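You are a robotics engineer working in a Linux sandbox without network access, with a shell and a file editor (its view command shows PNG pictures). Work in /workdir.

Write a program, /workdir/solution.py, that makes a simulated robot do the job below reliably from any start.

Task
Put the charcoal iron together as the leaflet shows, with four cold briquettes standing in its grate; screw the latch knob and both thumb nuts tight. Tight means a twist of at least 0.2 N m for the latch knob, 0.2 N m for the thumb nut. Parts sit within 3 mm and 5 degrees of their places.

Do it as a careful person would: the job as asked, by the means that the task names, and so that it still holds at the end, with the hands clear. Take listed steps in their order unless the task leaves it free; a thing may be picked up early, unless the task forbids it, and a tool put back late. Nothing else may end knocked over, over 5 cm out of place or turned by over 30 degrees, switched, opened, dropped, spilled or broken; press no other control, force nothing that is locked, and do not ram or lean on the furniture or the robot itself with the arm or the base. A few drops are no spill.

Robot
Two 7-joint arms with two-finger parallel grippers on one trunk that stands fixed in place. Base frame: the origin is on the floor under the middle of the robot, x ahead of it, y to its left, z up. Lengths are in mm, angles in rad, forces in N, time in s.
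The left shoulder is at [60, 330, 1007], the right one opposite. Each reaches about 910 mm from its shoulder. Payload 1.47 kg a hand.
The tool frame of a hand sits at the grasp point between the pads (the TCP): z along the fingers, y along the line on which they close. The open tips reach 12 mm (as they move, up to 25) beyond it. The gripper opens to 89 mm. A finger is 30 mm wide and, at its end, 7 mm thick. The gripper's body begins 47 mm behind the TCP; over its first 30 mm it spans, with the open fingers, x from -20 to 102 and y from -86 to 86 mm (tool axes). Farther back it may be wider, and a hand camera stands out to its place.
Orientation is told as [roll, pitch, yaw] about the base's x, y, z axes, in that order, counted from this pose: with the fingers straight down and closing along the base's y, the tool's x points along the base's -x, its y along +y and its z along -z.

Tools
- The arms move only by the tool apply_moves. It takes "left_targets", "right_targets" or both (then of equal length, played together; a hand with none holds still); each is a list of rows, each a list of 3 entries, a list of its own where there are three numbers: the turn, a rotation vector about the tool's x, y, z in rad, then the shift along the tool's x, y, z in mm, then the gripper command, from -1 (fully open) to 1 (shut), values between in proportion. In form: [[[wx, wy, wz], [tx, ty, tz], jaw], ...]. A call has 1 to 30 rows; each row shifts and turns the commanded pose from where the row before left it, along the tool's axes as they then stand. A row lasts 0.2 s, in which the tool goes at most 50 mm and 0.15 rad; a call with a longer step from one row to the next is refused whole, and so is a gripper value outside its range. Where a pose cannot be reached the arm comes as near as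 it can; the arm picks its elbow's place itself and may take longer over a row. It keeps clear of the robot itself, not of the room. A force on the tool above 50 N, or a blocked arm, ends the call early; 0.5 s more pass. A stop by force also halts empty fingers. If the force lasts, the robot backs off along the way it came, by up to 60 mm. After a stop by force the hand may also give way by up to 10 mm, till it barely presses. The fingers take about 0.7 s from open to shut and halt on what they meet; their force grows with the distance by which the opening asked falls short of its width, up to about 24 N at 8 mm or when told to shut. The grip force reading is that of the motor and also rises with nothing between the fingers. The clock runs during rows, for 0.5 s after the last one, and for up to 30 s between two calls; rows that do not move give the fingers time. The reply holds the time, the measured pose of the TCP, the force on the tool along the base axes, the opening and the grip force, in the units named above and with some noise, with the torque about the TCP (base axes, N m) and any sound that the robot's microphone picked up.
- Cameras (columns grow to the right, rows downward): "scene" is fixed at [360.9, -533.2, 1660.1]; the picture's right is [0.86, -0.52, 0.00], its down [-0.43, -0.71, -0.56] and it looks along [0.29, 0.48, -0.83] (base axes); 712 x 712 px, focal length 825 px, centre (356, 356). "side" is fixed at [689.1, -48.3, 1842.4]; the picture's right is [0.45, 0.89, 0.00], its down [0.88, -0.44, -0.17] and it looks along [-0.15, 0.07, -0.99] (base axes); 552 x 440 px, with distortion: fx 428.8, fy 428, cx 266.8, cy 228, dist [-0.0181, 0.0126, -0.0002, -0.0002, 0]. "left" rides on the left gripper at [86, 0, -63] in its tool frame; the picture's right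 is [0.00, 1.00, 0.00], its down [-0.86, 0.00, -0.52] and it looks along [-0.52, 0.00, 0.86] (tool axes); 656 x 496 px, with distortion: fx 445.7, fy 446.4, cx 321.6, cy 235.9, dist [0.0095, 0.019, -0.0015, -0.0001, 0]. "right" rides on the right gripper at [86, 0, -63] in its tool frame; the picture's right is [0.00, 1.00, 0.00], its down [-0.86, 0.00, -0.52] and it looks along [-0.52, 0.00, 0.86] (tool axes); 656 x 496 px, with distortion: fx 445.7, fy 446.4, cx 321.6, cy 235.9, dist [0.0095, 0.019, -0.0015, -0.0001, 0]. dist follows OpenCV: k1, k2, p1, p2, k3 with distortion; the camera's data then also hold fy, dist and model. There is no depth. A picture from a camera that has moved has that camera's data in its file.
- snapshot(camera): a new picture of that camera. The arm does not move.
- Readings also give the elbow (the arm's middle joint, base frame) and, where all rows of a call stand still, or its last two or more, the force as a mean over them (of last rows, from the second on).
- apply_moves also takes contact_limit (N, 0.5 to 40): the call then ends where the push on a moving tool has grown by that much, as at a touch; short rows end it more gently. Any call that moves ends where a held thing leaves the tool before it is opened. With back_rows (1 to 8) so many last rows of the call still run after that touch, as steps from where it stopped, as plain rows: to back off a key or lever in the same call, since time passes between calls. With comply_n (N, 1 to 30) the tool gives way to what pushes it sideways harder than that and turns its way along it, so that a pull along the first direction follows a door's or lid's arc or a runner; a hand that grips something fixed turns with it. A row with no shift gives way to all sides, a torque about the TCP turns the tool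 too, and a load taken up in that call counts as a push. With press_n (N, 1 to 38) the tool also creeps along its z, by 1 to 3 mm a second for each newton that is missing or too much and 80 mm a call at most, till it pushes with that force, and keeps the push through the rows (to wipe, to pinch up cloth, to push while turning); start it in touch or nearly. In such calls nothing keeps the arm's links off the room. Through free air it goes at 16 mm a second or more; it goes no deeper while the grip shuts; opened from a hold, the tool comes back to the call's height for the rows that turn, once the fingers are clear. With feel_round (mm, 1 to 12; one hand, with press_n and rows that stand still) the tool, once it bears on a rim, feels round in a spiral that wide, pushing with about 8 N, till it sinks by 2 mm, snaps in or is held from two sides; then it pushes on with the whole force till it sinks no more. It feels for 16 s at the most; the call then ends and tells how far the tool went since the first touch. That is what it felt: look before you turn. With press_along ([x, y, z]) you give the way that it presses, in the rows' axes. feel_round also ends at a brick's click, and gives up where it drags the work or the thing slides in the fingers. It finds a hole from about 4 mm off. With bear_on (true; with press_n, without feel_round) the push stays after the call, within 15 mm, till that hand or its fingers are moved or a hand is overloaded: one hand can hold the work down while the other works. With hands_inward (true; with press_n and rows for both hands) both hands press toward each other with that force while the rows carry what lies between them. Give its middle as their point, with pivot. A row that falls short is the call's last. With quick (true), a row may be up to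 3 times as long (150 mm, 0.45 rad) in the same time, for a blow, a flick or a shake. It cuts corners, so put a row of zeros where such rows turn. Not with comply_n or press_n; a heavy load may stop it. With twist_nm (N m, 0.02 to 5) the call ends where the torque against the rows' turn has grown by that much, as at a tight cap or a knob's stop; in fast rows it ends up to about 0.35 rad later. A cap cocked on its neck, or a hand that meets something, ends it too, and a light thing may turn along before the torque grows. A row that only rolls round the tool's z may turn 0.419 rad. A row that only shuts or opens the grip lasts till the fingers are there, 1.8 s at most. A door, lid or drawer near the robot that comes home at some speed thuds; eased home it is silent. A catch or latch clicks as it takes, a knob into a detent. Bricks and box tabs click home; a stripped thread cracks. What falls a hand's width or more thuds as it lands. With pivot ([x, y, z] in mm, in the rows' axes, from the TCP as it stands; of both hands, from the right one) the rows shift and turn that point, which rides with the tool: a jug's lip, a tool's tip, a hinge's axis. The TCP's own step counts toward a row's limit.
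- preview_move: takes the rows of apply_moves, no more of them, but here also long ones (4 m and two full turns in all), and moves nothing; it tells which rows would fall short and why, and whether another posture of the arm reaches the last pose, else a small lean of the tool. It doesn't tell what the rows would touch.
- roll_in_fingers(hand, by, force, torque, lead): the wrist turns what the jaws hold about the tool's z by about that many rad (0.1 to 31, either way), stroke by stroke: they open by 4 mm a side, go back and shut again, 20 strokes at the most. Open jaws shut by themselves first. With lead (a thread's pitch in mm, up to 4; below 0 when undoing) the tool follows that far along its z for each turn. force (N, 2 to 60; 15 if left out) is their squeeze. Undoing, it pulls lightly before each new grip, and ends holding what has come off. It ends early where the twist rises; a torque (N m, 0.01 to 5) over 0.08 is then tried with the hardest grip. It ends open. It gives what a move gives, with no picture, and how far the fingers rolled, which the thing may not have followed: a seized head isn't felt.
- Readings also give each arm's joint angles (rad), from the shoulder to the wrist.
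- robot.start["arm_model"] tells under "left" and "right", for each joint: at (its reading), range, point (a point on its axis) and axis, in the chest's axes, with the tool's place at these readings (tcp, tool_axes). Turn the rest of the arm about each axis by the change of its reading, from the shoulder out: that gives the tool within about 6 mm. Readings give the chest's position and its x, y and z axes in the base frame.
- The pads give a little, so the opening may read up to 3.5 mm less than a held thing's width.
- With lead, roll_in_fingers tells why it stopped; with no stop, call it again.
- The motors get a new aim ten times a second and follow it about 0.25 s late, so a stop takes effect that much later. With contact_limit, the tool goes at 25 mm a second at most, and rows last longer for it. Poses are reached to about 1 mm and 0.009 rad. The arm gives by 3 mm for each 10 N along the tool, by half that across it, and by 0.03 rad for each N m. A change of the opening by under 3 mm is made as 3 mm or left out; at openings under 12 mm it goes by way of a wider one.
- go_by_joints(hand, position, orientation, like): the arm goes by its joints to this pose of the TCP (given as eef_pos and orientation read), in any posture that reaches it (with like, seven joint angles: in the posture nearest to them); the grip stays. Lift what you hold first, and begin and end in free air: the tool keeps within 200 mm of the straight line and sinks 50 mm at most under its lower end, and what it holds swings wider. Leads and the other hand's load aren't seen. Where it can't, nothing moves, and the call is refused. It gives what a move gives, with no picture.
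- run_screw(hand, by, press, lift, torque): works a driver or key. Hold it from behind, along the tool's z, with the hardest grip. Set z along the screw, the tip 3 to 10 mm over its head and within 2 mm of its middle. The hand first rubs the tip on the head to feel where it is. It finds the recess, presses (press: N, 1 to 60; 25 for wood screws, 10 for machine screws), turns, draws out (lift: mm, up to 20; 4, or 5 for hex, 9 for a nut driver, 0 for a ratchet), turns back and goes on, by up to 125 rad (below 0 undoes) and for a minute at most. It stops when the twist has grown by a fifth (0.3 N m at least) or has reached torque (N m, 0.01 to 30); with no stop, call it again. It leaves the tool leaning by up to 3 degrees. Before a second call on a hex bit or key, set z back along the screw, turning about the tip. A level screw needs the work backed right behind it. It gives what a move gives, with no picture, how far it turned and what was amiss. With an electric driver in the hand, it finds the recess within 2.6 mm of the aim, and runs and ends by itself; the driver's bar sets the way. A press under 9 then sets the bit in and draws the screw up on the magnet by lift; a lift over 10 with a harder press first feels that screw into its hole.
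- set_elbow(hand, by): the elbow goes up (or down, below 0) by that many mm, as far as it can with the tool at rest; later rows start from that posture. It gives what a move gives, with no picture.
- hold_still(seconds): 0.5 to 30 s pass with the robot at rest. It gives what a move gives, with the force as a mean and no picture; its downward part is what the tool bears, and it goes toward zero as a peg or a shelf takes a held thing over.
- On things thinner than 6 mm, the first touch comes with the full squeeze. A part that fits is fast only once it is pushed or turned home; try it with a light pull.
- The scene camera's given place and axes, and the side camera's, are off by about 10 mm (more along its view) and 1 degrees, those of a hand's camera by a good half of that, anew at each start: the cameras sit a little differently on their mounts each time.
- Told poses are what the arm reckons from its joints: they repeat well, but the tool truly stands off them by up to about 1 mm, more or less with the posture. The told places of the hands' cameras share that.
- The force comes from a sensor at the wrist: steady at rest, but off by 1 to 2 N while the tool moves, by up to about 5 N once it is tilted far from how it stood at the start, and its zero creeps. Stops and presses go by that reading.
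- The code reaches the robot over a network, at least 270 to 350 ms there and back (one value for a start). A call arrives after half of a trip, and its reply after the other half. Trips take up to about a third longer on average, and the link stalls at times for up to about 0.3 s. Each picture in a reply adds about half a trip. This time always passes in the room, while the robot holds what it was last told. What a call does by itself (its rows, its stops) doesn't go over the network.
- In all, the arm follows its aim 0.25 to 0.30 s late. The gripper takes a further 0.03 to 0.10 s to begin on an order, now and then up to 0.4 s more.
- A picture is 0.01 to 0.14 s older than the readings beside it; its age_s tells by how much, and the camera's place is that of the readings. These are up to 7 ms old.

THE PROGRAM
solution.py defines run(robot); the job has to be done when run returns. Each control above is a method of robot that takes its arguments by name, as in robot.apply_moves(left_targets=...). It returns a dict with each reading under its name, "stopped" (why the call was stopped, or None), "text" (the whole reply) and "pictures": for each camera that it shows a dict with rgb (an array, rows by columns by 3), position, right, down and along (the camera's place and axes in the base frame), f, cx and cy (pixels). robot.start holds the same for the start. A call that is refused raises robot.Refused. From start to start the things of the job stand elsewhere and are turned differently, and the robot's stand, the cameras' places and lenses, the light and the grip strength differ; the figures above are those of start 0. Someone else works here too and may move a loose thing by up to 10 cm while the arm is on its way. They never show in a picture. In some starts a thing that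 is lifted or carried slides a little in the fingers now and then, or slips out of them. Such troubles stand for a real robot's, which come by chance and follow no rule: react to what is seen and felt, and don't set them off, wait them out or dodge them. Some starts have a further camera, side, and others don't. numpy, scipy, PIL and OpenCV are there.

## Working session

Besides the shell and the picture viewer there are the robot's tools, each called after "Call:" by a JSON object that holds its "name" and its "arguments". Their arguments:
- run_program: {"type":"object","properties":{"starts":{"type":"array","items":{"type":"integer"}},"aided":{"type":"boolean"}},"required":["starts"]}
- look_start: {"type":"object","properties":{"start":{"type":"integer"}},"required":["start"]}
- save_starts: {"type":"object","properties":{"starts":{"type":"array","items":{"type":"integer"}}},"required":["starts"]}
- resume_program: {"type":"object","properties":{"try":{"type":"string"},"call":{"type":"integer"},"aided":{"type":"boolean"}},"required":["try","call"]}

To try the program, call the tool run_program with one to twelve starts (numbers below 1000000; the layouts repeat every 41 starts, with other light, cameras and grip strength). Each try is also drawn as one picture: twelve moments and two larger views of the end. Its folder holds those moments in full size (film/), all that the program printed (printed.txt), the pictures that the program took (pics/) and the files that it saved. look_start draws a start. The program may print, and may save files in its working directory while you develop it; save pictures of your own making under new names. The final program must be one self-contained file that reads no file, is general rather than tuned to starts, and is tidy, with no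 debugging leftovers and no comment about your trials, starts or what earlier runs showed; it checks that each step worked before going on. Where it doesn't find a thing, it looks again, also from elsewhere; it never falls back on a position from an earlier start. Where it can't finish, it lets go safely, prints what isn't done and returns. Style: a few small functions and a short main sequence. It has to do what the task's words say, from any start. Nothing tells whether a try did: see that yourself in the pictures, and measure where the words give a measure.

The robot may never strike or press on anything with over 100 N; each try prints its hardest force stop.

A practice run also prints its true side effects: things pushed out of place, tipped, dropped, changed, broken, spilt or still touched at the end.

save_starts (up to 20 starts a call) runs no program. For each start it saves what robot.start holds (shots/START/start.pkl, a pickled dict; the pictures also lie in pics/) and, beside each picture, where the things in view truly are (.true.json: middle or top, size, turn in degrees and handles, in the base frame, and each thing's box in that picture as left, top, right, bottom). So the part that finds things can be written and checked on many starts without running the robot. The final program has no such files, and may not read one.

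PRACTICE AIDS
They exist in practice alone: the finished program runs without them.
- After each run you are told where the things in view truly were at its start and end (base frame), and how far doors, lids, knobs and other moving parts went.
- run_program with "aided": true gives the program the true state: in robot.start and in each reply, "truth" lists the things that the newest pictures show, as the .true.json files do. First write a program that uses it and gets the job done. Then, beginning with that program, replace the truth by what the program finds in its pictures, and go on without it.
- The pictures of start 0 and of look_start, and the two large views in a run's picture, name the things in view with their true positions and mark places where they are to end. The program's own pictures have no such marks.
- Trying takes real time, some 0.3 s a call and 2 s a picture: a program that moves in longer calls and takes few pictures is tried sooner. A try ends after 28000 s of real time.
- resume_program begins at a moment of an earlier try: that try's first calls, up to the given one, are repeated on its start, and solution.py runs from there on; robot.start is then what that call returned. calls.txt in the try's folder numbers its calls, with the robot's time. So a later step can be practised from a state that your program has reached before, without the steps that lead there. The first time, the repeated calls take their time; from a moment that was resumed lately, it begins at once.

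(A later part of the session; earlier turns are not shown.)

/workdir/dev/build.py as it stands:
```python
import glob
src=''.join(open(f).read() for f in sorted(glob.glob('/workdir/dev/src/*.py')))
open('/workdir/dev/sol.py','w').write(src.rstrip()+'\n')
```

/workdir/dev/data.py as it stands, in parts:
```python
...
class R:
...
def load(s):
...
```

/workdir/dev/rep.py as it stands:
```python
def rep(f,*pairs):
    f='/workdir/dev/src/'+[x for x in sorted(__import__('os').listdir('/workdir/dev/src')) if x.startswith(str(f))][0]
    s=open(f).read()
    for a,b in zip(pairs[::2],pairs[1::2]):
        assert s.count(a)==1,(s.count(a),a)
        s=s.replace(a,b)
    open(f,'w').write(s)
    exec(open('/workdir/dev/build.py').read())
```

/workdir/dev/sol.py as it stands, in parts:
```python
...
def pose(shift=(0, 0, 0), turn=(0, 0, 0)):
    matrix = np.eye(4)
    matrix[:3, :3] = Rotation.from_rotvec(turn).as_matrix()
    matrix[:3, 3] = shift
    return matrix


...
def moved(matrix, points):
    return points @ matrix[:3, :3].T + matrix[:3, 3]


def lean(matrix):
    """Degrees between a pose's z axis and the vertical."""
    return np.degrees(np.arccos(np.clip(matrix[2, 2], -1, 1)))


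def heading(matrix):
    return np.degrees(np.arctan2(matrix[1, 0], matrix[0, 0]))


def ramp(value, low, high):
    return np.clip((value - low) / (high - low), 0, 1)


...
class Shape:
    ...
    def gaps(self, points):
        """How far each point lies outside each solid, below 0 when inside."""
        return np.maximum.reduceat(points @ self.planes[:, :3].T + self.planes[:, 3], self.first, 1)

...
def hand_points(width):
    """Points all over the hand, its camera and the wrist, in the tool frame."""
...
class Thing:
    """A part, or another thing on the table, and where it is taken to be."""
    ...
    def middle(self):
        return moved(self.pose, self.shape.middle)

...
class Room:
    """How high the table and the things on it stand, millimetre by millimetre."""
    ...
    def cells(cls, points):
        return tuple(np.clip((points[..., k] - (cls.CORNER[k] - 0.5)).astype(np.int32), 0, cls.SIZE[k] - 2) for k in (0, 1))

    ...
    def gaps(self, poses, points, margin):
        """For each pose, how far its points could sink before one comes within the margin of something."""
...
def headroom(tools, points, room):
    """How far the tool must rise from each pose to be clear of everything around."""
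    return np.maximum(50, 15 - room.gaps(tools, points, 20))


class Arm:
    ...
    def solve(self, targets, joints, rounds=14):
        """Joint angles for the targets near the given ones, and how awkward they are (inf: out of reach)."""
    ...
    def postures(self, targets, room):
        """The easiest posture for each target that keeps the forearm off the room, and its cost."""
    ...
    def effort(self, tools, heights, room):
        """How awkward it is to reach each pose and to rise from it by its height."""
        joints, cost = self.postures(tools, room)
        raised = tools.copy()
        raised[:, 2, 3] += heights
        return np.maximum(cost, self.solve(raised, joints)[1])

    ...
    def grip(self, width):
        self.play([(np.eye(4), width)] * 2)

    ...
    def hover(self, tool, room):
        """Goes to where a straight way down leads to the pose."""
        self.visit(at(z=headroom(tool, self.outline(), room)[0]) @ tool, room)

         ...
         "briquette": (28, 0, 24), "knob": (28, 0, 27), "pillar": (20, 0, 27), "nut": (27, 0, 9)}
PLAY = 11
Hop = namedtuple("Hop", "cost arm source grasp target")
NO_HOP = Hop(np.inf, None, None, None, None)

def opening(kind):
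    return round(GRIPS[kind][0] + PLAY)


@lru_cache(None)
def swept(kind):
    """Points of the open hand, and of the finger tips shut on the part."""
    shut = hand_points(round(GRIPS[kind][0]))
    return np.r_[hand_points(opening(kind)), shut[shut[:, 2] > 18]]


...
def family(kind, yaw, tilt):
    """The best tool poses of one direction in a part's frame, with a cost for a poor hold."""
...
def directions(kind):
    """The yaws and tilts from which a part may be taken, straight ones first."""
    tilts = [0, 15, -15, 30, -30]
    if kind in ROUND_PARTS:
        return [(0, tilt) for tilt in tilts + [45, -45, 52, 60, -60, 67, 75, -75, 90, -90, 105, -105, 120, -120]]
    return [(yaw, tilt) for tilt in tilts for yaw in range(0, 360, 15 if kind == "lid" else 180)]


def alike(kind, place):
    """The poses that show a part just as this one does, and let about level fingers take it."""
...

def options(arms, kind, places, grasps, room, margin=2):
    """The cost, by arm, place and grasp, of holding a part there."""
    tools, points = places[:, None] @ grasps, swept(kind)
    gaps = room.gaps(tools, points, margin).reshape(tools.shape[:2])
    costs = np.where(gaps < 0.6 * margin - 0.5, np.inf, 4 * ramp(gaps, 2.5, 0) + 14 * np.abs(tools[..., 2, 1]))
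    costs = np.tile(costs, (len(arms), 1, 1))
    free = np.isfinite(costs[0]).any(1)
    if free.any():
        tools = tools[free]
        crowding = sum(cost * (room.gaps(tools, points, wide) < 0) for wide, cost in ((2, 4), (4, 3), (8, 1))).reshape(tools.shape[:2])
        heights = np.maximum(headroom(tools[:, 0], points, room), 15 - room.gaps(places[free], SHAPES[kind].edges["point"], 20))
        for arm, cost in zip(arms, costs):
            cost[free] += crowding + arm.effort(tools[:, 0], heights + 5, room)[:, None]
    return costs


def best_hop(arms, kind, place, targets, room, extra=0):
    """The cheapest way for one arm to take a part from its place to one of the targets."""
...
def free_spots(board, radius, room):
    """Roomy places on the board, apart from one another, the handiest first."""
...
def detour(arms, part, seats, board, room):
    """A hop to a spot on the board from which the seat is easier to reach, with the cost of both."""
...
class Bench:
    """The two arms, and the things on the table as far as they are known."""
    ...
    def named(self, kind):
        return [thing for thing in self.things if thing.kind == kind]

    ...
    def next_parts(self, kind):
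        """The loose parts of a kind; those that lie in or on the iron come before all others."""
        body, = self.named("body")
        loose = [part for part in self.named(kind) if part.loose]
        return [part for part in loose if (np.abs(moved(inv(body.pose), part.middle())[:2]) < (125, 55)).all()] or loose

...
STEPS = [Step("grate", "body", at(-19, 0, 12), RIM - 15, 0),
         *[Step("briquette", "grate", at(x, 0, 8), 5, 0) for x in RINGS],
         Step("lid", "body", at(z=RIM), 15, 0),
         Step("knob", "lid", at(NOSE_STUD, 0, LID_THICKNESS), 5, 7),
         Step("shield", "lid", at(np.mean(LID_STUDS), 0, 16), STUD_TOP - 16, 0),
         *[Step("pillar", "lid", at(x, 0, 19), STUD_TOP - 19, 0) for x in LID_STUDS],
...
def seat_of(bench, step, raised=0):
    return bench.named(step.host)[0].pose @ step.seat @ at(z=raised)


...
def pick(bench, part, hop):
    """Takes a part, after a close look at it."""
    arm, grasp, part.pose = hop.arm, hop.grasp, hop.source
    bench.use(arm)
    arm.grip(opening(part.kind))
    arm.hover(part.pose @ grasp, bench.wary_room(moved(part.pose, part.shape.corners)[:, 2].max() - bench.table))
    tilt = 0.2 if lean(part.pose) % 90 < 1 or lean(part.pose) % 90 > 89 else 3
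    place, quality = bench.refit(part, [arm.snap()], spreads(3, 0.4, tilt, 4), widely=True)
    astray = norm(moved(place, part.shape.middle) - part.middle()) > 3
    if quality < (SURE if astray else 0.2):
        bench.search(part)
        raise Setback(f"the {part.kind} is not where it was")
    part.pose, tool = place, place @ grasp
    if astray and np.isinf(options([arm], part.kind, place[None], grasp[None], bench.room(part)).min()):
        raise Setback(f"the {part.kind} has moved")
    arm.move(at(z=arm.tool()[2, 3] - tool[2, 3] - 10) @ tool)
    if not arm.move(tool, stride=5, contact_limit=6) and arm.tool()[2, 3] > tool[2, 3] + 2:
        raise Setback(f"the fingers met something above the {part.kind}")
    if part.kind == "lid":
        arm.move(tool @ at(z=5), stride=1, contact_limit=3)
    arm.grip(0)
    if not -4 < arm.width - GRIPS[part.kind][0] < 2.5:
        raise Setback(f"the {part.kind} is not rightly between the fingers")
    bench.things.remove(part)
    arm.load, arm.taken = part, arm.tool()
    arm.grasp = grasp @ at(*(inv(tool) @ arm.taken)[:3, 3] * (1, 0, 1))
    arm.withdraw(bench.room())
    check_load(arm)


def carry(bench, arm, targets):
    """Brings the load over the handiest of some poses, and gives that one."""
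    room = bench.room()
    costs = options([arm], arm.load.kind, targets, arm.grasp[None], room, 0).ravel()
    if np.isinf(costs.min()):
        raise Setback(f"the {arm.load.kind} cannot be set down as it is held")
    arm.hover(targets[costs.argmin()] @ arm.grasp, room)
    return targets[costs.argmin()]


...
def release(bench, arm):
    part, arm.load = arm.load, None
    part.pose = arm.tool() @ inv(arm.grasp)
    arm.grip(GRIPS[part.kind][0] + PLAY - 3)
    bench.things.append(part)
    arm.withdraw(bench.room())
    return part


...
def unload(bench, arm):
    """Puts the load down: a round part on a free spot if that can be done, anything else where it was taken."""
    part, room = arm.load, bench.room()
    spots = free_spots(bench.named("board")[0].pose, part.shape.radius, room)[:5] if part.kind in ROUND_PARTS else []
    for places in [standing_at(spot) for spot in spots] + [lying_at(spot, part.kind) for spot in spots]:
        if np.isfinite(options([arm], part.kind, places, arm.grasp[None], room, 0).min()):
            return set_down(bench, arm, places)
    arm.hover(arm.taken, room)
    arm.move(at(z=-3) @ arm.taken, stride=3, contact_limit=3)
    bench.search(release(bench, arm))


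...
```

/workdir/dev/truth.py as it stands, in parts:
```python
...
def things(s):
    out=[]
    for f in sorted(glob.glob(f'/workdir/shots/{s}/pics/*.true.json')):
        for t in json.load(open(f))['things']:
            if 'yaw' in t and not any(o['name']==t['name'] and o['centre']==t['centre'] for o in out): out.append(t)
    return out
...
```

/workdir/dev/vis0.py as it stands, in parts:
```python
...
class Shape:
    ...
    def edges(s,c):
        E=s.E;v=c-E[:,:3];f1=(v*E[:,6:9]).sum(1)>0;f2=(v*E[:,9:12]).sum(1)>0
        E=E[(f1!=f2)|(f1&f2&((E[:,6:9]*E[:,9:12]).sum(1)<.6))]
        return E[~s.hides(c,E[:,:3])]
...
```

Call:
{"name": "run_program", "arguments": {"starts": [4,21,19,26,2,11,17,27], "aided": true}}

```text
start 4: the program ran to its end; ended at 2139 s after 1065 calls; force stops 0; side effects: none; picture: runs/026_start4/film.png
truly, at the start (base frame, mm): fire grate middle [539.0, 432.0, 775.0], turned -167.0 degrees; charcoal briquette middle [688.0, 471.0, 772.0], turned 39.0 degrees; charcoal briquette middle [622.0, 265.0, 772.0], turned 147.0 degrees; charcoal briquette middle [428.0, 65.0, 760.0], turned -3.0 degrees; charcoal briquette middle [718.0, 387.0, 772.0], turned 72.0 degrees; iron lid middle [535.0, -245.0, 801.0], turned -90.0 degrees; heat shield middle [655.0, -240.0, 762.0], turned -90.0 degrees; handle pillar middle [413.0, 199.0, 750.0], turned -100.0 degrees; handle pillar middle [518.0, 302.0, 774.0], turned -40.0 degrees; wooden handle middle [730.0, -240.0, 763.0], turned -90.0 degrees; latch knob middle [460.0, 166.0, 766.0], turned 95.0 degrees; thumb nut middle [780.0, 41.0, 750.0], turned -103.0 degrees; thumb nut middle [711.0, -107.0, 759.0], turned -8.0 degrees; iron parts board middle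 [610.0, 50.0, 752.0], turned -90.0 degrees; charcoal iron middle [615.0, 52.0, 794.0], turned -90.0 degrees
truly, at the end (base frame, mm): fire grate middle [615.0, 69.0, 787.0], turned -91.0 degrees; charcoal briquette middle [614.0, 37.0, 792.0], turned 114.0 degrees; charcoal briquette middle [614.0, 0.0, 792.0], turned -121.0 degrees; charcoal briquette middle [616.0, 144.0, 792.0], turned -125.0 degrees; charcoal briquette middle [615.0, 108.0, 792.0], turned 161.0 degrees; iron lid middle [616.0, 52.0, 871.0], turned -90.0 degrees; heat shield middle [616.0, 83.0, 839.0], turned 90.0 degrees; handle pillar middle [616.0, 18.0, 863.0], turned -135.0 degrees; handle pillar middle [617.0, 148.0, 863.0], turned -178.0 degrees; wooden handle middle [616.0, 83.0, 897.0], turned 89.0 degrees; latch knob middle [615.0, -38.0, 843.0], turned 154.0 degrees; thumb nut middle [781.0, 41.0, 750.0], turned -103.0 degrees; thumb nut middle [616.0, 148.0, 915.0], turned 5.0 degrees
Setback: the lid does not go into its seat.
Setback: there is no way to bring the nut to its seat.
Setback: there is no way to bring the nut to its seat.
Setback: there is no way to bring the nut to its seat.
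Setback: there is no way to bring the nut to its seat.
Setback: there is no way to bring the nut to its seat.
Setback: there is no way to bring the nut to its seat.
Setback: there is no way to bring the nut to its seat.
Setback: there is no way to bring the nut to its seat.
Setback: there is no way to bring the nut to its seat.
Setback: there is no way to bring the nut to its seat.
Setback: there is no way to bring the nut to its seat.
Setback: there is no way to bring the nut to its seat.
Not done: nut.
calls 1065 robot 2139s real 3758s

start 21: the program ran to its end; ended at 1530 s after 721 calls; force stops 0; side effects: none; picture: runs/026_start21/film.png
truly, at the start (base frame, mm): fire grate middle [507.0, 287.0, 775.0], turned 140.0 degrees; charcoal briquette middle [669.0, 110.0, 772.0], turned 113.0 degrees; charcoal briquette middle [647.0, 263.0, 772.0], turned -149.0 degrees; charcoal briquette middle [751.0, 110.0, 772.0], turned 80.0 degrees; charcoal briquette middle [812.0, -148.0, 754.0], turned 85.0 degrees; iron lid middle [489.0, -384.0, 801.0], turned 122.0 degrees; heat shield middle [655.0, -340.0, 762.0], turned -90.0 degrees; handle pillar middle [509.0, -36.0, 774.0], turned -178.0 degrees; handle pillar middle [412.0, 133.0, 762.0], turned -159.0 degrees; wooden handle middle [727.0, -224.0, 763.0], turned -85.0 degrees; latch knob middle [517.0, -153.0, 766.0], turned -72.0 degrees; thumb nut middle [588.0, 116.0, 759.0], turned 33.0 degrees; thumb nut middle [435.0, -9.0, 747.0], turned 123.0 degrees; charcoal iron middle [615.0, -49.0, 794.0], turned -90.0 degrees; iron parts board middle [610.0, -50.0, 752.0], turned -90.0 degrees
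truly, at the end (base frame, mm): fire grate middle [615.0, -29.0, 787.0], turned -90.0 degrees; charcoal briquette middle [615.0, 10.0, 792.0], turned 113.0 degrees; charcoal briquette middle [615.0, 46.0, 792.0], turned 62.0 degrees; charcoal briquette middle [615.0, -62.0, 792.0], turned 19.0 degrees; charcoal briquette middle [615.0, -99.0, 792.0], turned 31.0 degrees; iron lid middle [615.0, -48.0, 871.0], turned -90.0 degrees; heat shield middle [616.0, -16.0, 839.0], turned 90.0 degrees; handle pillar middle [615.0, -82.0, 863.0], turned -177.0 degrees; handle pillar middle [616.0, 48.0, 863.0], turned 81.0 degrees; wooden handle middle [615.0, -18.0, 897.0], turned -90.0 degrees; latch knob middle [614.0, -138.0, 843.0], turned -152.0 degrees; thumb nut middle [616.0, 48.0, 915.0], turned -4.0 degrees; thumb nut middle [615.0, -82.0, 915.0], turned -103.0 degrees
The iron is put together.
calls 721 robot 1529s real 3013s

start 19: the program ran to its end; ended at 1501 s after 714 calls; force stops 0; side effects: none; picture: runs/026_start19/film.png
truly, at the start (base frame, mm): fire grate middle [468.0, 270.0, 775.0], turned -4.0 degrees; charcoal briquette middle [686.0, 421.0, 772.0], turned 34.0 degrees; charcoal briquette middle [752.0, 109.0, 759.0], turned 37.0 degrees; charcoal briquette middle [433.0, 149.0, 772.0], turned -55.0 degrees; charcoal briquette middle [545.0, 406.0, 772.0], turned 170.0 degrees; iron lid middle [485.0, -295.0, 801.0], turned -90.0 degrees; heat shield middle [605.0, -290.0, 762.0], turned -90.0 degrees; handle pillar middle [686.0, -49.0, 774.0], turned -151.0 degrees; handle pillar middle [582.0, 362.0, 774.0], turned -63.0 degrees; wooden handle middle [694.0, -305.0, 763.0], turned 77.0 degrees; latch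 knob middle [574.0, 175.0, 766.0], turned 92.0 degrees; thumb nut middle [385.0, -238.0, 747.0], turned -170.0 degrees; thumb nut middle [456.0, -7.0, 759.0], turned 11.0 degrees; iron parts board middle [560.0, 0.0, 752.0], turned -90.0 degrees; charcoal iron middle [565.0, 2.0, 794.0], turned -90.0 degrees
truly, at the end (base frame, mm): fire grate middle [564.0, 20.0, 787.0], turned -91.0 degrees; charcoal briquette middle [566.0, 95.0, 792.0], turned -131.0 degrees; charcoal briquette middle [564.0, -50.0, 792.0], turned -75.0 degrees; charcoal briquette middle [564.0, -13.0, 792.0], turned -54.0 degrees; charcoal briquette middle [565.0, 58.0, 792.0], turned -175.0 degrees; iron lid middle [564.0, 1.0, 871.0], turned -90.0 degrees; heat shield middle [565.0, 31.0, 839.0], turned 90.0 degrees; handle pillar middle [564.0, -33.0, 863.0], turned -158.0 degrees; handle pillar middle [565.0, 96.0, 863.0], turned 29.0 degrees; wooden handle middle [564.0, 31.0, 897.0], turned 90.0 degrees; latch knob middle [564.0, -88.0, 843.0], turned 129.0 degrees; thumb nut middle [564.0, -34.0, 915.0], turned -18.0 degrees; thumb nut middle [564.0, 96.0, 915.0], turned 97.0 degrees
The iron is put together.
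calls 714 robot 1500s real 3064s

start 26: the program ran to its end; ended at 1461 s after 721 calls; force stops 0; side effects: none; picture: runs/026_start26/film.png
truly, at the start (base frame, mm): fire grate middle [436.0, 295.0, 775.0], turned 123.0 degrees; charcoal briquette middle [701.0, 463.0, 754.0], turned 2.0 degrees; charcoal briquette middle [743.0, 27.0, 759.0], turned 108.0 degrees; charcoal briquette middle [758.0, 301.0, 754.0], turned -90.0 degrees; charcoal briquette middle [583.0, 467.0, 760.0], turned 79.0 degrees; iron lid middle [485.0, -295.0, 801.0], turned -90.0 degrees; heat shield middle [605.0, -290.0, 762.0], turned -90.0 degrees; handle pillar middle [656.0, 268.0, 774.0], turned 121.0 degrees; handle pillar middle [582.0, 168.0, 774.0], turned -13.0 degrees; wooden handle middle [686.0, -325.0, 763.0], turned -102.0 degrees; latch knob middle [381.0, -265.0, 754.0], turned 159.0 degrees; thumb nut middle [687.0, 79.0, 759.0], turned 110.0 degrees; thumb nut middle [675.0, -140.0, 759.0], turned -115.0 degrees; charcoal iron middle [565.0, 2.0, 794.0], turned -90.0 degrees; teal t-shirt middle [839.0, -358.0, 769.0], its own corners (two of the hem, then the upper outer ends) [[894.0, -342.0, 741.0], [881.0, -405.0, 741.0], [847.0, -458.0, 742.0], [794.0, -342.0, 741.0]], the middle of its top edge [844.0, -412.0, 767.0], 21% lying open; iron parts board middle [560.0, 0.0, 752.0], turned -90.0 degrees
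truly, at the end (base frame, mm): fire grate middle [564.0, 20.0, 787.0], turned -90.0 degrees; charcoal briquette middle [564.0, 58.0, 792.0], turned 75.0 degrees; charcoal briquette middle [564.0, -49.0, 792.0], turned 135.0 degrees; charcoal briquette middle [564.0, -14.0, 792.0], turned 164.0 degrees; charcoal briquette middle [565.0, 95.0, 792.0], turned 151.0 degrees; iron lid middle [564.0, 1.0, 871.0], turned -90.0 degrees; heat shield middle [565.0, 31.0, 839.0], turned -90.0 degrees; handle pillar middle [565.0, 96.0, 863.0], turned 106.0 degrees; handle pillar middle [565.0, -34.0, 863.0], turned 31.0 degrees; wooden handle middle [565.0, 30.0, 897.0], turned -90.0 degrees; latch knob middle [565.0, -88.0, 843.0], turned -70.0 degrees; thumb nut middle [564.0, 96.0, 915.0], turned 97.0 degrees; thumb nut middle [564.0, -34.0, 915.0], turned -118.0 degrees
The iron is put together.
calls 721 robot 1461s real 2675s

start 2: the program ran to its end; ended at 1513 s after 729 calls; force stops 0; side effects: none; picture: runs/026_start2/film.png
truly, at the start (base frame, mm): fire grate middle [441.0, 236.0, 775.0], turned -14.0 degrees; charcoal briquette middle [415.0, 68.0, 772.0], turned -54.0 degrees; charcoal briquette middle [700.0, 208.0, 754.0], turned 87.0 degrees; charcoal briquette middle [647.0, -40.0, 772.0], turned -179.0 degrees; charcoal briquette middle [709.0, 141.0, 754.0], turned 87.0 degrees; iron lid middle [435.0, -395.0, 801.0], turned -90.0 degrees; heat shield middle [555.0, -390.0, 762.0], turned -90.0 degrees; handle pillar middle [409.0, -225.0, 774.0], turned -169.0 degrees; handle pillar middle [321.0, 104.0, 762.0], turned 47.0 degrees; wooden handle middle [635.0, -202.0, 763.0], turned 69.0 degrees; latch knob middle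 [328.0, -199.0, 754.0], turned -54.0 degrees; thumb nut middle [324.0, -351.0, 747.0], turned -51.0 degrees; thumb nut middle [534.0, 65.0, 759.0], turned 12.0 degrees; charcoal iron middle [515.0, -98.0, 794.0], turned -90.0 degrees; iron parts board middle [510.0, -100.0, 752.0], turned -90.0 degrees
truly, at the end (base frame, mm): fire grate middle [514.0, -81.0, 787.0], turned -90.0 degrees; charcoal briquette middle [514.0, -8.0, 792.0], turned 53.0 degrees; charcoal briquette middle [514.0, -151.0, 792.0], turned 8.0 degrees; charcoal briquette middle [515.0, -42.0, 792.0], turned -117.0 degrees; charcoal briquette middle [515.0, -114.0, 792.0], turned 60.0 degrees; iron lid middle [515.0, -99.0, 871.0], turned -90.0 degrees; heat shield middle [515.0, -69.0, 839.0], turned -90.0 degrees; handle pillar middle [515.0, -4.0, 863.0], turned 97.0 degrees; handle pillar middle [515.0, -134.0, 863.0], turned 31.0 degrees; wooden handle middle [515.0, -69.0, 897.0], turned -90.0 degrees; latch knob middle [515.0, -188.0, 843.0], turned -156.0 degrees; thumb nut middle [515.0, -4.0, 915.0], turned 96.0 degrees; thumb nut middle [515.0, -134.0, 915.0], turned 59.0 degrees
Setback: the briquette cannot be set down as it is held.
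Setback: the lid slipped out.
The iron is put together.
calls 729 robot 1513s real 2701s

start 11: the program ran to its end; ended at 1070 s after 649 calls; force stops 0; side effects: none; picture: runs/026_start11/film.png
truly, at the start (base frame, mm): fire grate middle [433.0, 291.0, 775.0], turned -74.0 degrees; charcoal briquette middle [616.0, 270.0, 772.0], turned -9.0 degrees; charcoal briquette middle [544.0, 123.0, 772.0], turned -170.0 degrees; charcoal briquette middle [558.0, 402.0, 760.0], turned 162.0 degrees; charcoal briquette middle [620.0, 112.0, 772.0], turned 96.0 degrees; iron lid middle [435.0, -345.0, 801.0], turned -90.0 degrees; heat shield middle [555.0, -340.0, 762.0], turned -90.0 degrees; handle pillar middle [419.0, -44.0, 774.0], turned 100.0 degrees; handle pillar middle [335.0, -292.0, 762.0], turned -142.0 degrees; wooden handle middle [645.0, -310.0, 763.0], turned -104.0 degrees; latch knob middle [412.0, 2.0, 766.0], turned -64.0 degrees; thumb nut middle [342.0, -152.0, 753.0], turned -99.0 degrees; thumb nut middle [653.0, -53.0, 759.0], turned -40.0 degrees; charcoal iron middle [515.0, -48.0, 794.0], turned -90.0 degrees; iron parts board middle [510.0, -50.0, 752.0], turned -90.0 degrees
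truly, at the end (base frame, mm): fire grate middle [513.0, -29.0, 787.0], turned -90.0 degrees; charcoal briquette middle [513.0, -63.0, 792.0], turned -158.0 degrees; charcoal briquette middle [513.0, -98.0, 792.0], turned -83.0 degrees; charcoal briquette middle [514.0, 45.0, 792.0], turned -3.0 degrees; charcoal briquette middle [513.0, 10.0, 792.0], turned -37.0 degrees; iron lid middle [514.0, -49.0, 871.0], turned -90.0 degrees; heat shield middle [555.0, -340.0, 762.0], turned -90.0 degrees; handle pillar middle [419.0, -44.0, 774.0], turned 100.0 degrees; handle pillar middle [335.0, -292.0, 762.0], turned -142.0 degrees; wooden handle middle [645.0, -310.0, 763.0], turned -104.0 degrees; latch knob middle [416.0, 3.0, 766.0], turned 24.0 degrees; thumb nut middle [342.0, -152.0, 753.0], turned -99.0 degrees; thumb nut middle [653.0, -53.0, 759.0], turned -40.0 degrees
Setback: the briquette is not where it was.
Setback: the knob has moved.
Setback: there is no way to bring the knob to its seat.
Setback: there is no way to bring the knob to its seat.
Setback: there is no way to bring the knob to its seat.
Setback: there is no way to bring the knob to its seat.
Setback: there is no way to bring the knob to its seat.
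Setback: there is no way to bring the knob to its seat.
Setback: there is no way to bring the knob to its seat.
Setback: there is no way to bring the knob to its seat.
Setback: there is no way to bring the knob to its seat.
Setback: there is no way to bring the knob to its seat.
Setback: there is no way to bring the knob to its seat.
Not done: knob, shield, pillar, pillar, handle, nut, nut.
calls 649 robot 1070s real 1219s

start 17: the program ran to its end; ended at 1450 s after 695 calls; force stops 0; side effects: none; picture: runs/026_start17/film.png
truly, at the start (base frame, mm): fire grate middle [329.0, 315.0, 775.0], turned 84.0 degrees; charcoal briquette middle [435.0, 328.0, 772.0], turned -25.0 degrees; charcoal briquette middle [453.0, 449.0, 760.0], turned 110.0 degrees; charcoal briquette middle [588.0, 207.0, 760.0], turned 42.0 degrees; charcoal briquette middle [525.0, 18.0, 772.0], turned -97.0 degrees; iron lid middle [298.0, -344.0, 801.0], turned -71.0 degrees; heat shield middle [455.0, -290.0, 762.0], turned -90.0 degrees; handle pillar middle [471.0, 268.0, 774.0], turned -27.0 degrees; handle pillar middle [541.0, 184.0, 774.0], turned -84.0 degrees; wooden handle middle [565.0, -352.0, 763.0], turned -83.0 degrees; latch knob middle [521.0, -82.0, 766.0], turned 109.0 degrees; thumb nut middle [242.0, 52.0, 753.0], turned 28.0 degrees; thumb nut middle [512.0, 97.0, 759.0], turned -8.0 degrees; charcoal iron middle [415.0, 2.0, 794.0], turned -90.0 degrees; iron parts board middle [410.0, 0.0, 752.0], turned -90.0 degrees; iron leaflet middle [750.0, 0.0, 873.0], turned -90.0 degrees
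truly, at the end (base frame, mm): fire grate middle [414.0, 20.0, 787.0], turned -90.0 degrees; charcoal briquette middle [415.0, 58.0, 792.0], turned 9.0 degrees; charcoal briquette middle [414.0, 96.0, 792.0], turned -177.0 degrees; charcoal briquette middle [414.0, -48.0, 792.0], turned 116.0 degrees; charcoal briquette middle [414.0, -12.0, 792.0], turned -160.0 degrees; iron lid middle [414.0, 0.0, 871.0], turned -90.0 degrees; heat shield middle [413.0, 30.0, 839.0], turned 90.0 degrees; handle pillar middle [415.0, 96.0, 863.0], turned -173.0 degrees; handle pillar middle [414.0, -35.0, 863.0], turned 19.0 degrees; wooden handle middle [414.0, 31.0, 897.0], turned -90.0 degrees; latch knob middle [415.0, -89.0, 843.0], turned -22.0 degrees; thumb nut middle [414.0, -34.0, 915.0], turned -141.0 degrees; thumb nut middle [415.0, 96.0, 915.0], turned 11.0 degrees
The iron is put together.
calls 695 robot 1450s real 3079s

start 27: the program ran to its end; ended at 1421 s after 692 calls; force stops 0; side effects: none; picture: runs/026_start27/film.png
truly, at the start (base frame, mm): fire grate middle [417.0, 297.0, 775.0], turned -22.0 degrees; charcoal briquette middle [617.0, 366.0, 772.0], turned -115.0 degrees; charcoal briquette middle [665.0, 388.0, 772.0], turned -175.0 degrees; charcoal briquette middle [617.0, 192.0, 772.0], turned -162.0 degrees; charcoal briquette middle [411.0, 461.0, 772.0], turned -15.0 degrees; iron lid middle [425.0, -242.0, 801.0], turned 99.0 degrees; heat shield middle [555.0, -240.0, 762.0], turned -90.0 degrees; handle pillar middle [534.0, 420.0, 774.0], turned -39.0 degrees; handle pillar middle [351.0, -56.0, 774.0], turned -76.0 degrees; wooden handle middle [631.0, -124.0, 763.0], turned 71.0 degrees; latch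 knob middle [376.0, 106.0, 766.0], turned 5.0 degrees; thumb nut middle [667.0, 70.0, 759.0], turned -79.0 degrees; thumb nut middle [340.0, 51.0, 750.0], turned 0.0 degrees; charcoal iron middle [515.0, 51.0, 794.0], turned -90.0 degrees; iron parts board middle [510.0, 50.0, 752.0], turned -90.0 degrees
truly, at the end (base frame, mm): fire grate middle [514.0, 69.0, 787.0], turned -90.0 degrees; charcoal briquette middle [515.0, 107.0, 792.0], turned -27.0 degrees; charcoal briquette middle [514.0, 36.0, 792.0], turned 155.0 degrees; charcoal briquette middle [514.0, 0.0, 792.0], turned -55.0 degrees; charcoal briquette middle [515.0, 144.0, 792.0], turned -68.0 degrees; iron lid middle [515.0, 50.0, 871.0], turned -90.0 degrees; heat shield middle [515.0, 81.0, 839.0], turned 90.0 degrees; handle pillar middle [515.0, 146.0, 863.0], turned 59.0 degrees; handle pillar middle [516.0, 16.0, 863.0], turned -78.0 degrees; wooden handle middle [515.0, 80.0, 897.0], turned 90.0 degrees; latch knob middle [515.0, -38.0, 843.0], turned -146.0 degrees; thumb nut middle [515.0, 146.0, 915.0], turned 130.0 degrees; thumb nut middle [515.0, 16.0, 915.0], turned -166.0 degrees
Setback: the pillar slipped out.
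The iron is put together.
calls 692 robot 1421s real 2700s
```

```bash
cd /workdir; sed -n '1~12p;2~12p;3~12p' /tmp/mon.txt | head -14; pkill -f "sleep 240"; ls shots | tr '\n' ' '; python3 - <<'E'
import glob,json,collections
K={'fire grate','charcoal briquette','iron lid','heat shield','handle pillar','wooden handle','latch knob','thumb nut','charcoal iron','iron parts board','iron leaflet'}
for s in sorted(glob.glob('shots/*'),key=lambda x:int(x.split('/')[1])):
    o={}
    for f in glob.glob(s+'/**/*.true.json',recursive=True):
        t=json.load(open(f));t=t if isinstance(t,list) else t['things']
        for x in t:
            if x['name'] not in K: o[x['name']]=(x['centre'],x.get('size'))
    if o: print(s,o)
E
grep -n "STEP 6" runs/026_start11/log.txt; grep -A40 "STEP 6" runs/026_start11/log.txt | cut -c1-190 | grep -v "go_by\|hold_\|snap" | head -30
```

```text
06:08:09
Mem:            3984         362        3495          13         351        3622
 06:08:09 up  9:46,  0 users,  load average: 1.72, 0.90, 0.35
06:24:09
Mem:            3984        2580        1253          13         381        1404
 06:24:09 up 10:02,  0 users,  load average: 0.22, 0.56, 0.67
06:40:10
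Mem:            3984        2328        1669          13         219        1655
 06:40:10 up 10:18,  0 users,  load average: 0.15, 0.17, 0.32
06:56:10
Mem:            3984        1502        2514          13         181        2481
 06:56:10 up 10:34,  0 users,  load average: 0.04, 0.03, 0.12
07:12:10
Mem:            3984         335        3683          13         179        3648
0 1 10 11 12 13 14 15 16 17 18 19 2 20 21 22 23 24 25 26 27 28 29 3 30 4 5 6 7 8 9 shots/1 {'teal t-shirt': ([789.0, -508.0, 769.0], None)}
shots/26 {'teal t-shirt': ([839.0, -358.0, 769.0], None)}
364:[304 538s] ==== STEP 6 knob real 701
[304 538s] ==== STEP 6 knob real 701
[304 538s] > pick knob right cost11.7 at[411.8   2.  765.5] lean90 grasp[-16.3   0.   41.3] tilt-30
[305 541s]  . apply r 2  p [ 488.4  -32.2 1070.1] w 38.8 F [-0.1  0.3 -0.5] Tz 0.0 G 0.0   
[311 551s]  = refit knob q0.67 moved [ 3.8  1.2 -0. ] est[415.7   3.2 765.5] lean90.0 err[-0.3  0.2 -0.5] tilt90
[311 551s] ! SETBACK pick the knob has moved
[311 551s] > recover 
[312 554s]  . apply r 5  p [402.7  22.6 915. ] w 38.8 F [-3.2 -1.   2. ] Tz 0.43 G 0.0   
[312 554s] > check_iron 
[313 556s]  . apply r 2  p [402.7  22.6 914.8] w 88.8 F [-3.2 -0.9  2. ] Tz 0.42 G 0.0   
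[322 568s]  = refit lid q0.57 moved [0.2 0.2 0.5] est[514.4 -49.8 871.3] lean0.2 err[ 0.4 -0.8  0.3] tilt0 dyaw0.1
[322 568s] > recover 
[323 572s]  . apply r 5  p [ 535.1  -20.9 1047.1] w 88.8 F [-0.5  0.3 -0.6] Tz -0.02 G 0.0   
[323 572s] > check_iron 
[330 581s]  = refit lid q0.57 moved [0.3 0.2 0.6] est[514.5 -49.8 871.4] lean0.2 err[ 0.5 -0.8  0.4] tilt0 dyaw0.1
[330 581s] > recover 
[331 585s]  . apply r 5  p [ 527.6  -79.3 1046.9] w 88.8 F [-1.6  0.2  0.1] Tz 0.03 G 0.1   
[331 585s] > check_iron 
[338 594s]  = refit lid q0.55 moved [0.2 0.2 0.4] est[514.4 -49.8 871.2] lean0.1 err[ 0.4 -0.8  0.2] tilt0 dyaw0.1
[338 594s] > review 
```

```bash
cd /workdir/dev; cat > p1.py <<'E'
"offline: bench from a run's last view"
import sys,time
from data import *
def bench_of(run,k=-1,fixed=None):
    D=pickle.load(open(f'/workdir/runs/{run}/views.pkl','rb'));r=R();r.start=D['start'];b=Bench(r)
    b.things=[Thing(*x) for x in D['views'][k]['things']];b.table=b.things[0].pose[2,3]-12
    body=b.named('body')[0]
    for t in b.things:
        if (np.abs(moved(inv(body.pose),t.middle())[:2])<(125,20)).all(): t.loose=False
    return b
def picture(b,centre,name,mm=140,pts=None):
    h=b.room().heights[0];x,y=Room.cells(np.array([*centre[:2],0.]));w=h[x-mm:x+mm,y-mm:y+mm]
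    im=cv2.applyColorMap(np.clip((w-738)*3,0,255).astype(np.uint8),cv2.COLORMAP_TURBO)[::-1,::-1]
    return cv2.resize(im,None,fx=2,fy=2,interpolation=cv2.INTER_NEAREST)
def why(b,part,seats):
    room=b.room(part);kind=part.kind;src=alike(kind,part.pose)
    for yaw,tilt in directions(kind):
        g,hold=family(kind,yaw,tilt)
        if not len(g): print(tilt,'no family');continue
        tools=src[:,None]@g;out=[]
        for m in (2,0): out.append(room.gaps(tools,swept(kind),m).max())
        t=options(b.arms,kind,src,g,room).min();s=options(b.arms,kind,seats,g,room).min()
        print(f'{tilt:5d} n{len(g)} gap2 {out[0]:.1f} gap0 {out[1]:.1f} take {t:.1f} give {s:.1f}')
if __name__=='__main__':
    ims=[]
    for run,kind,step in(('026_start11','knob',6),('026_start4','nut',12)):
        b=bench_of(run);part=b.next_parts(kind)[0];print(run,part.middle(),lean(part.pose),part.pose[:3,2])
        why(b,part,alike(kind,seat_of(b,STEPS[step],7)));ims.append(picture(b,part.middle(),run))
        print(free_spots(b.named('board')[0].pose,part.shape.radius,b.room(part))[:4])
    cv2.imwrite('/workdir/view/p1.png',np.hstack(ims))
E
python3 p1.py; grep -n "candidates nut\|refit nut" ../runs/026_start4/log.txt | cut -c1-170 | sed -n '1,3p;$p'; python3 - <<'E'
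import pickle
for r,n in(('026_start4','thumb nut'),('026_start11','latch knob')):
    d=pickle.load(open(f'/workdir/runs/{r}/views.pkl','rb'))
    print([t for v in d['views'][-12:] for t in v['truth'] if t['name']==n and t['centre'][2]<800][-1])
E
```

```text
026_start11 [415.66   3.2  765.48] 89.99590700638764 [-0.39  0.92  0.  ]
    0 n15 gap2 -38.2 gap0 -38.2 take inf give 0.0
   15 n15 gap2 -57.9 gap0 -57.9 take inf give 0.0
  -15 n15 gap2 -9.5 gap0 -9.5 take inf give 0.1
   30 n15 gap2 -21.9 gap0 -21.9 take inf give 0.5
  -30 n15 gap2 -2.9 gap0 0.5 take inf give 0.2
   45 n15 gap2 -5.1 gap0 -2.7 take inf give 0.7
  -45 n15 gap2 -2.4 gap0 1.0 take inf give 0.4
   52 n15 gap2 -4.1 gap0 -1.4 take inf give 0.8
   60 n15 gap2 -5.0 gap0 -0.8 take inf give 0.5
  -60 n15 gap2 -5.7 gap0 -0.8 take inf give 0.7
   67 n15 gap2 -5.1 gap0 0.0 take inf give 0.4
   75 n15 gap2 -4.0 gap0 0.0 take inf give 0.3
  -75 n15 gap2 -4.0 gap0 -0.4 take inf give 1.0
   90 n15 gap2 -2.3 gap0 -1.1 take inf give 1.2
  -90 n15 gap2 -3.4 gap0 -0.9 take inf give 1.2
  105 n15 gap2 -0.8 gap0 0.1 take inf give 2.3
 -105 n15 gap2 -1.6 gap0 -0.7 take inf give inf
  120 n15 gap2 -14.3 gap0 -6.2 take inf give inf
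 -120 n15 gap2 -7.1 gap0 -5.6 take inf give inf
[array([434.59, 155.13, 751.61]), array([509.59, 170.15, 751.57]), array([ 419.65, -189.87,  751.75]), array([374.59, 200.12, 751.62])]
026_start4 [780.22  41.3  749.99] 28.879110847568782 [0.48 0.   0.88]
    0 n15 gap2 4.5 gap0 6.2 take inf give 0.0
   15 n15 gap2 -24.8 gap0 -21.5 take inf give 0.0
  -15 n15 gap2 6.2 gap0 6.2 take inf give 0.3
   30 n15 gap2 5.3 gap0 11.4 take inf give 0.0
  -30 n15 gap2 4.2 gap0 11.4 take inf give 0.6
   45 n15 gap2 0.3 gap0 8.0 take inf give 0.1
  -45 n15 gap2 -9.4 gap0 -6.2 take inf give 0.9
   52 n15 gap2 0.5 gap0 4.6 take inf give 0.2
   60 n15 gap2 -1.5 gap0 1.8 take inf give 0.1
  -60 n15 gap2 -48.6 gap0 -47.8 take inf give 1.1
   67 n15 gap2 -15.4 gap0 -12.8 take inf give 0.1
   75 n15 gap2 -37.0 gap0 -35.0 take inf give 0.1
  -75 n15 gap2 -90.0 gap0 -90.0 take inf give 1.3
   90 n15 gap2 -106.8 gap0 -104.5 take inf give 0.0
  -90 n15 gap2 -115.5 gap0 -115.5 take inf give 1.6
  105 n15 gap2 -154.0 gap0 -148.0 take inf give 1.9
 -105 n15 gap2 -154.5 gap0 -150.3 take inf give 6.0
  120 n15 gap2 -197.1 gap0 -194.8 take inf give 2.9
 -120 n15 gap2 -196.8 gap0 -194.9 take inf give inf
[array([475.01,   0.16, 751.43]), array([475.02, -74.84, 751.45]), array([ 475.03, -149.84,  751.47]), array([ 550.03, -119.83,  751.51])]
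77:[92 151s]  = candidates nut [(0.71, '[ 711.3 -107.1  758.7]', 0), (0.69, '[780.2  41.3 750. ]', 29)]
765:[617 1288s]  = refit nut q0.67 moved [-0.2  0.3 -0. ] est[ 711.1 -106.9  758.6] lean0.0 err[ 0.1  0.1 -0.4] tilt0
796:[639 1327s]  = refit nut q0.52 moved [0.1 0.8 4.4] est[616.1 148.  918.6] lean0.7 err[ 0.1  0.  -3.4] tilt0
1182:[1064 2132s]  = refit nut q0.69 moved [ 0.4 -0.1 -0.2] est[780.6  41.2 749.8] lean28.2 err[-0.4  0.2 -0.2] tilt28
{'name': 'thumb nut', 'centre': [781.0, 41.0, 750.0], 'size': [28.0, 28.0, 14.0], 'yaw': -103.0, 'tilt': 28, 'foot_top_z': [736.0, 764.0]}
{'name': 'latch knob', 'centre': [416.0, 3.0, 766.0], 'size': [28.0, 28.0, 37.0], 'yaw': 24.0, 'tilt': 90, 'foot_top_z': [748.0, 783.0]}
```

View /workdir/view/p1.png

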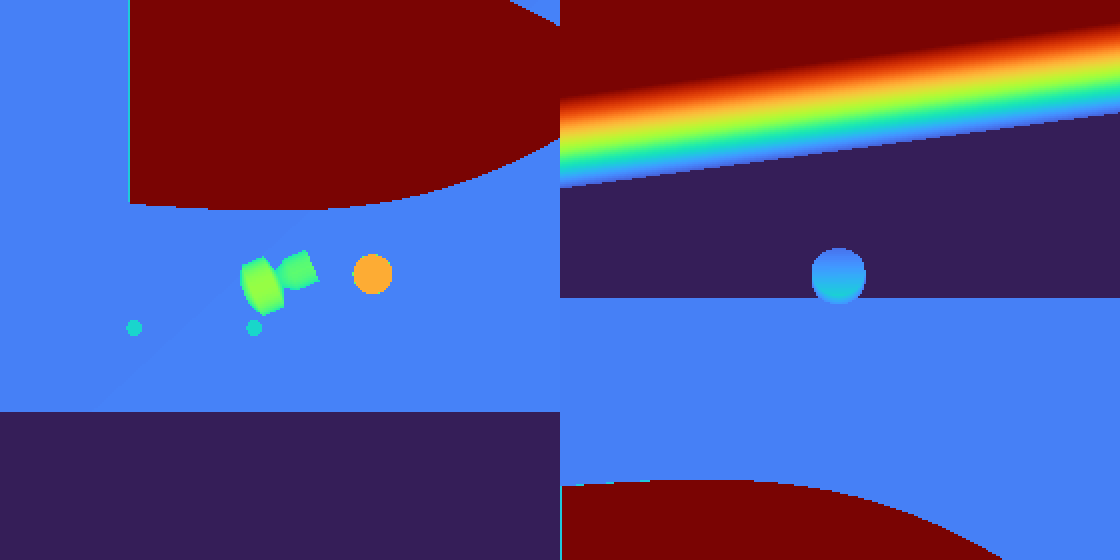

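```bash
cd /workdir/dev; cat > /tmp/q.py <<'E'
from p1 import *
b=bench_of('026_start4');part=b.next_parts('nut')[0];room=b.room(part);kind='nut';src=alike(kind,part.pose)
print('leaflet',b.named('leaflet')[0].pose[:3,3],heading(b.named('leaflet')[0].pose))
for tilt in (0,-15,30,-30,45,52):
    g,h=family(kind,0,tilt);tools=src[:,None]@g;gaps=room.gaps(tools,swept(kind),2).reshape(tools.shape[:2])
    for i in np.where(gaps.max(1)>0.2)[0][:3]:
        t=tools[i,gaps[i].argmax()][None];H=headroom(t,swept(kind),room)
        out=[]
        for a in b.arms:
            j,c=a.postures(t,room);j2,c2=a.postures(t,Room(700,[]));up=t.copy();up[:,2,3]+=H+5;j3,c3=a.solve(up,j2)
            out.append(f'{a.name[0]} c{c[0]:.1f} free{c2[0]:.1f} up{c3[0]:.1f} q4 {j2[0,3]:.2f} {j3[0,3]:.2f}')
        print(tilt,i,f'gap{gaps[i].max():.1f} H{H[0]:.0f}',t[0,:3,2],out)
b=bench_of('026_start11');part=b.next_parts('knob')[0];pil=min(b.named('pillar'),key=lambda t:norm(t.middle()-part.middle()))
b.things.remove(pil);why(b,part,alike('knob',seat_of(b,STEPS[6],7)))
E
PYTHONPATH=. python3 /tmp/q.py | grep -v "take inf"
```

```text
Traceback (most recent call last):
  File "/tmp/q.py", line 1, in <module>
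    from p1 import *
  File "/workdir/dev/p1.py", line 3, in <module>
    from data import *
  File "/workdir/dev/data.py", line 2, in <module>
    import pickle,cv2,sys,glob,numpy as np
ModuleNotFoundError: No module named 'cv2'
```

```bash
cd /workdir/dev; cp /tmp/q.py q.py; python3 q.py | grep -v "take inf"
```

```text
leaflet [844.61  37.75 738.11] -82.27802269792257
0 5 gap4.5 H50 [-0.48 -0.   -0.88] ['l cinf freeinf upinf q4 0.67 0.67', 'r cinf freeinf upinf q4 0.67 0.67']
0 6 gap4.1 H50 [-0.48 -0.   -0.88] ['l cinf freeinf upinf q4 0.67 0.67', 'r cinf freeinf upinf q4 0.67 0.67']
0 7 gap3.0 H50 [-0.48 -0.   -0.88] ['l cinf freeinf upinf q4 0.67 0.67', 'r cinf freeinf upinf q4 0.67 0.67']
-15 5 gap6.2 H50 [-0.24 -0.   -0.97] ['l cinf freeinf upinf q4 0.67 0.67', 'r cinf freeinf upinf q4 0.67 0.67']
-15 6 gap2.4 H50 [-0.24  0.03 -0.97] ['l cinf freeinf upinf q4 0.67 0.67', 'r cinf freeinf upinf q4 0.67 0.67']
-15 7 gap2.4 H50 [-0.24 -0.04 -0.97] ['l cinf freeinf upinf q4 0.67 0.67', 'r cinf freeinf upinf q4 0.67 0.67']
30 0 gap5.3 H50 [ 0.02  0.   -1.  ] ['l cinf freeinf upinf q4 0.25 0.25', 'r cinf freeinf upinf q4 0.07 0.07']
30 3 gap1.0 H50 [-0.    0.15 -0.99] ['l cinf freeinf upinf q4 0.67 0.67', 'r cinf freeinf upinf q4 0.07 0.07']
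30 4 gap1.0 H50 [ 0.   -0.15 -0.99] ['l cinf freeinf upinf q4 0.07 0.07', 'r cinf freeinf upinf q4 0.32 0.32']
-30 5 gap4.2 H50 [ 0.02  0.   -1.  ] ['l cinf freeinf upinf q4 0.74 0.74', 'r cinf freeinf upinf q4 0.69 0.69']
-30 8 gap1.0 H50 [-0.    0.15 -0.99] ['l cinf freeinf upinf q4 0.68 0.68', 'r cinf freeinf upinf q4 0.73 0.73']
-30 9 gap1.0 H50 [ 0.   -0.15 -0.99] ['l cinf freeinf upinf q4 0.84 0.84', 'r cinf freeinf upinf q4 0.67 0.67']
45 0 gap0.3 H50 [ 0.28  0.   -0.96] ['l c3.1 free3.1 up3.2 q4 0.67 0.66', 'r cinf freeinf upinf q4 0.67 0.67']
52 0 gap0.5 H50 [ 0.39  0.   -0.92] ['l cinf free0.2 up0.2 q4 1.05 1.05', 'r cinf freeinf upinf q4 0.48 0.33']
```

```bash
cd /workdir; PYTHONPATH=/workdir/dev:$PYTHONPATH python3 - <<'E'
from rep import rep
rep(6,'PLAY = 11\n','PLAY, LEAST_PLAY = 11, 7\n',
'''def opening(kind):
    return round(GRIPS[kind][0] + PLAY)
''','''def opening(kind, play=PLAY):
    return round(GRIPS[kind][0] + play)
''',
'def swept(kind):','def swept(kind, play=PLAY):',
'return np.r_[hand_points(opening(kind)), shut','return np.r_[hand_points(opening(kind, play)), shut',
'''def options(arms, kind, places, grasps, room, margin=2):
    """The cost, by arm, place and grasp, of holding a part there."""
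    tools, points = places[:, None] @ grasps, swept(kind)
    gaps = room.gaps(tools, points, margin).reshape(tools.shape[:2])
    costs = np.where(gaps < 0.6 * margin - 0.5, np.inf, 4 * ramp(gaps, 2.5, 0) + 14 * np.abs(tools[..., 2, 1]))
    costs = np.tile(costs, (len(arms), 1, 1))
    free = np.isfinite(costs[0]).any(1)
    if free.any():
        tools = tools[free]
        crowding = sum(cost * (room.gaps(tools, points, wide) < 0) for wide, cost in ((2, 4), (4, 3), (8, 1))).reshape(tools.shape[:2])
        heights = np.maximum(headroom(tools[:, 0], points, room), 15 - room.gaps(places[free], SHAPES[kind].edges["point"], 20))
        for arm, cost in zip(arms, costs):
            cost[free] += crowding + arm.effort(tools[:, 0], heights + 5, room)[:, None]
    return costs
''','''def crowding(kind, tools, room):
    """A cost for how near the hand comes to other things at each pose; inf where it can't get by them."""
    gaps = room.gaps(tools, swept(kind, LEAST_PLAY), 0)
    costs, free = np.where(gaps < -0.3, np.inf, 4 * ramp(gaps, 2, 0)), gaps >= -0.3
    for play, margin, wanted, cost in ((LEAST_PLAY, 2, 1, 7), (PLAY, 2, 2.5, 6), (PLAY, 4, 0.5, 3), (PLAY, 8, 0.5, 1)):
        costs[free] += cost * ramp(room.gaps(tools[free], swept(kind, play), margin), wanted, 0)
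    return costs


def options(arms, kind, places, grasps, room):
    """The cost, by arm, place and grasp, of holding a part there."""
    tools = places[:, None] @ grasps
    costs = crowding(kind, tools.reshape(-1, 4, 4), room).reshape(tools.shape[:2]) + 14 * np.abs(tools[..., 2, 1])
    free = np.isfinite(costs).any(1)
    easiest, costs = tools[free, costs[free].argmin(1)], np.tile(costs, (len(arms), 1, 1))
    if free.any():
        heights = np.maximum(headroom(easiest, swept(kind), room), 15 - room.gaps(places[free], SHAPES[kind].edges["point"], 20))
        for arm, cost in zip(arms, costs):
            cost[free] += arm.effort(easiest, heights + 5, room)[:, None]
    return costs
''')
rep(8,'''    arm.grip(opening(part.kind))
    arm.hover(part.pose @ grasp,''','''    roomy = bench.room(part).gaps(part.pose @ grasp, swept(part.kind), 2)[0] > 0.7
    arm.grip(opening(part.kind, PLAY if roomy else LEAST_PLAY))
    arm.hover(part.pose @ grasp,''',
'arm.grasp[None], room, 0).ravel()','arm.grasp[None], room).ravel()',
'arm.grasp[None], room, 0).min()','arm.grasp[None], room).min()',
'arm.grip(GRIPS[part.kind][0] + PLAY - 3)','arm.grip(opening(part.kind, LEAST_PLAY + 1))')
E
cd dev; cat > q.py <<'E'
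from p1 import *
for run,kind,step in(('026_start11','knob',6),('026_start4','nut',12)):
    b=bench_of(run);part=b.next_parts(kind)[0];room=b.room(part);seats=alike(kind,seat_of(b,STEPS[step],7))
    for f in(lambda:best_hop(b.arms,kind,part.pose,seats,room),lambda:detour(b.arms,part,seats,b.named('board')[0].pose,room)):
        t0=time.time();h=f();t=h.source@h.grasp
        print(run,f'{h.cost:.1f}',h.arm.name,t[:3,2],[room.gaps(t,swept(kind,p),m)[0].round(1) for p,m in((7,0),(7,2),(11,2))],f'{time.time()-t0:.1f}s')
E
python3 q.py; cd ..; grep -n "SETBACK" runs/026_start{4,2,27}/log.txt | grep -v "no way" | cut -c1-120
```

```text
026_start11 24.7 right [ 0.34 -0.8  -0.5 ] [np.float32(1.2), np.float32(-3.1), np.float32(-11.7)] 0.9s
026_start11 26.6 left [ 0.34 -0.8  -0.5 ] [np.float32(1.2), np.float32(-3.1), np.float32(-11.7)] 6.0s
026_start4 18.1 left [ 0.28  0.   -0.96] [np.float32(3.1), np.float32(1.5), np.float32(0.1)] 0.9s
026_start4 32.7 left [ 0.28  0.   -0.96] [np.float32(6.3), np.float32(-0.8), np.float32(-0.8)] 6.2s
runs/026_start4/log.txt:343:[280 536s] ! SETBACK insert the lid does not go into its seat
runs/026_start2/log.txt:262:[223 396s]  ! SETBACK carry the briquette cannot be set down as it is held
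runs/026_start2/log.txt:263:[223 396s] ! SETBACK insert the briquette cannot be set down as it is held
runs/026_start2/log.txt:347:[288 516s] ! SETBACK pick the lid slipped out
runs/026_start27/log.txt:552:[444 864s] ! SETBACK pick the pillar slipped out
```

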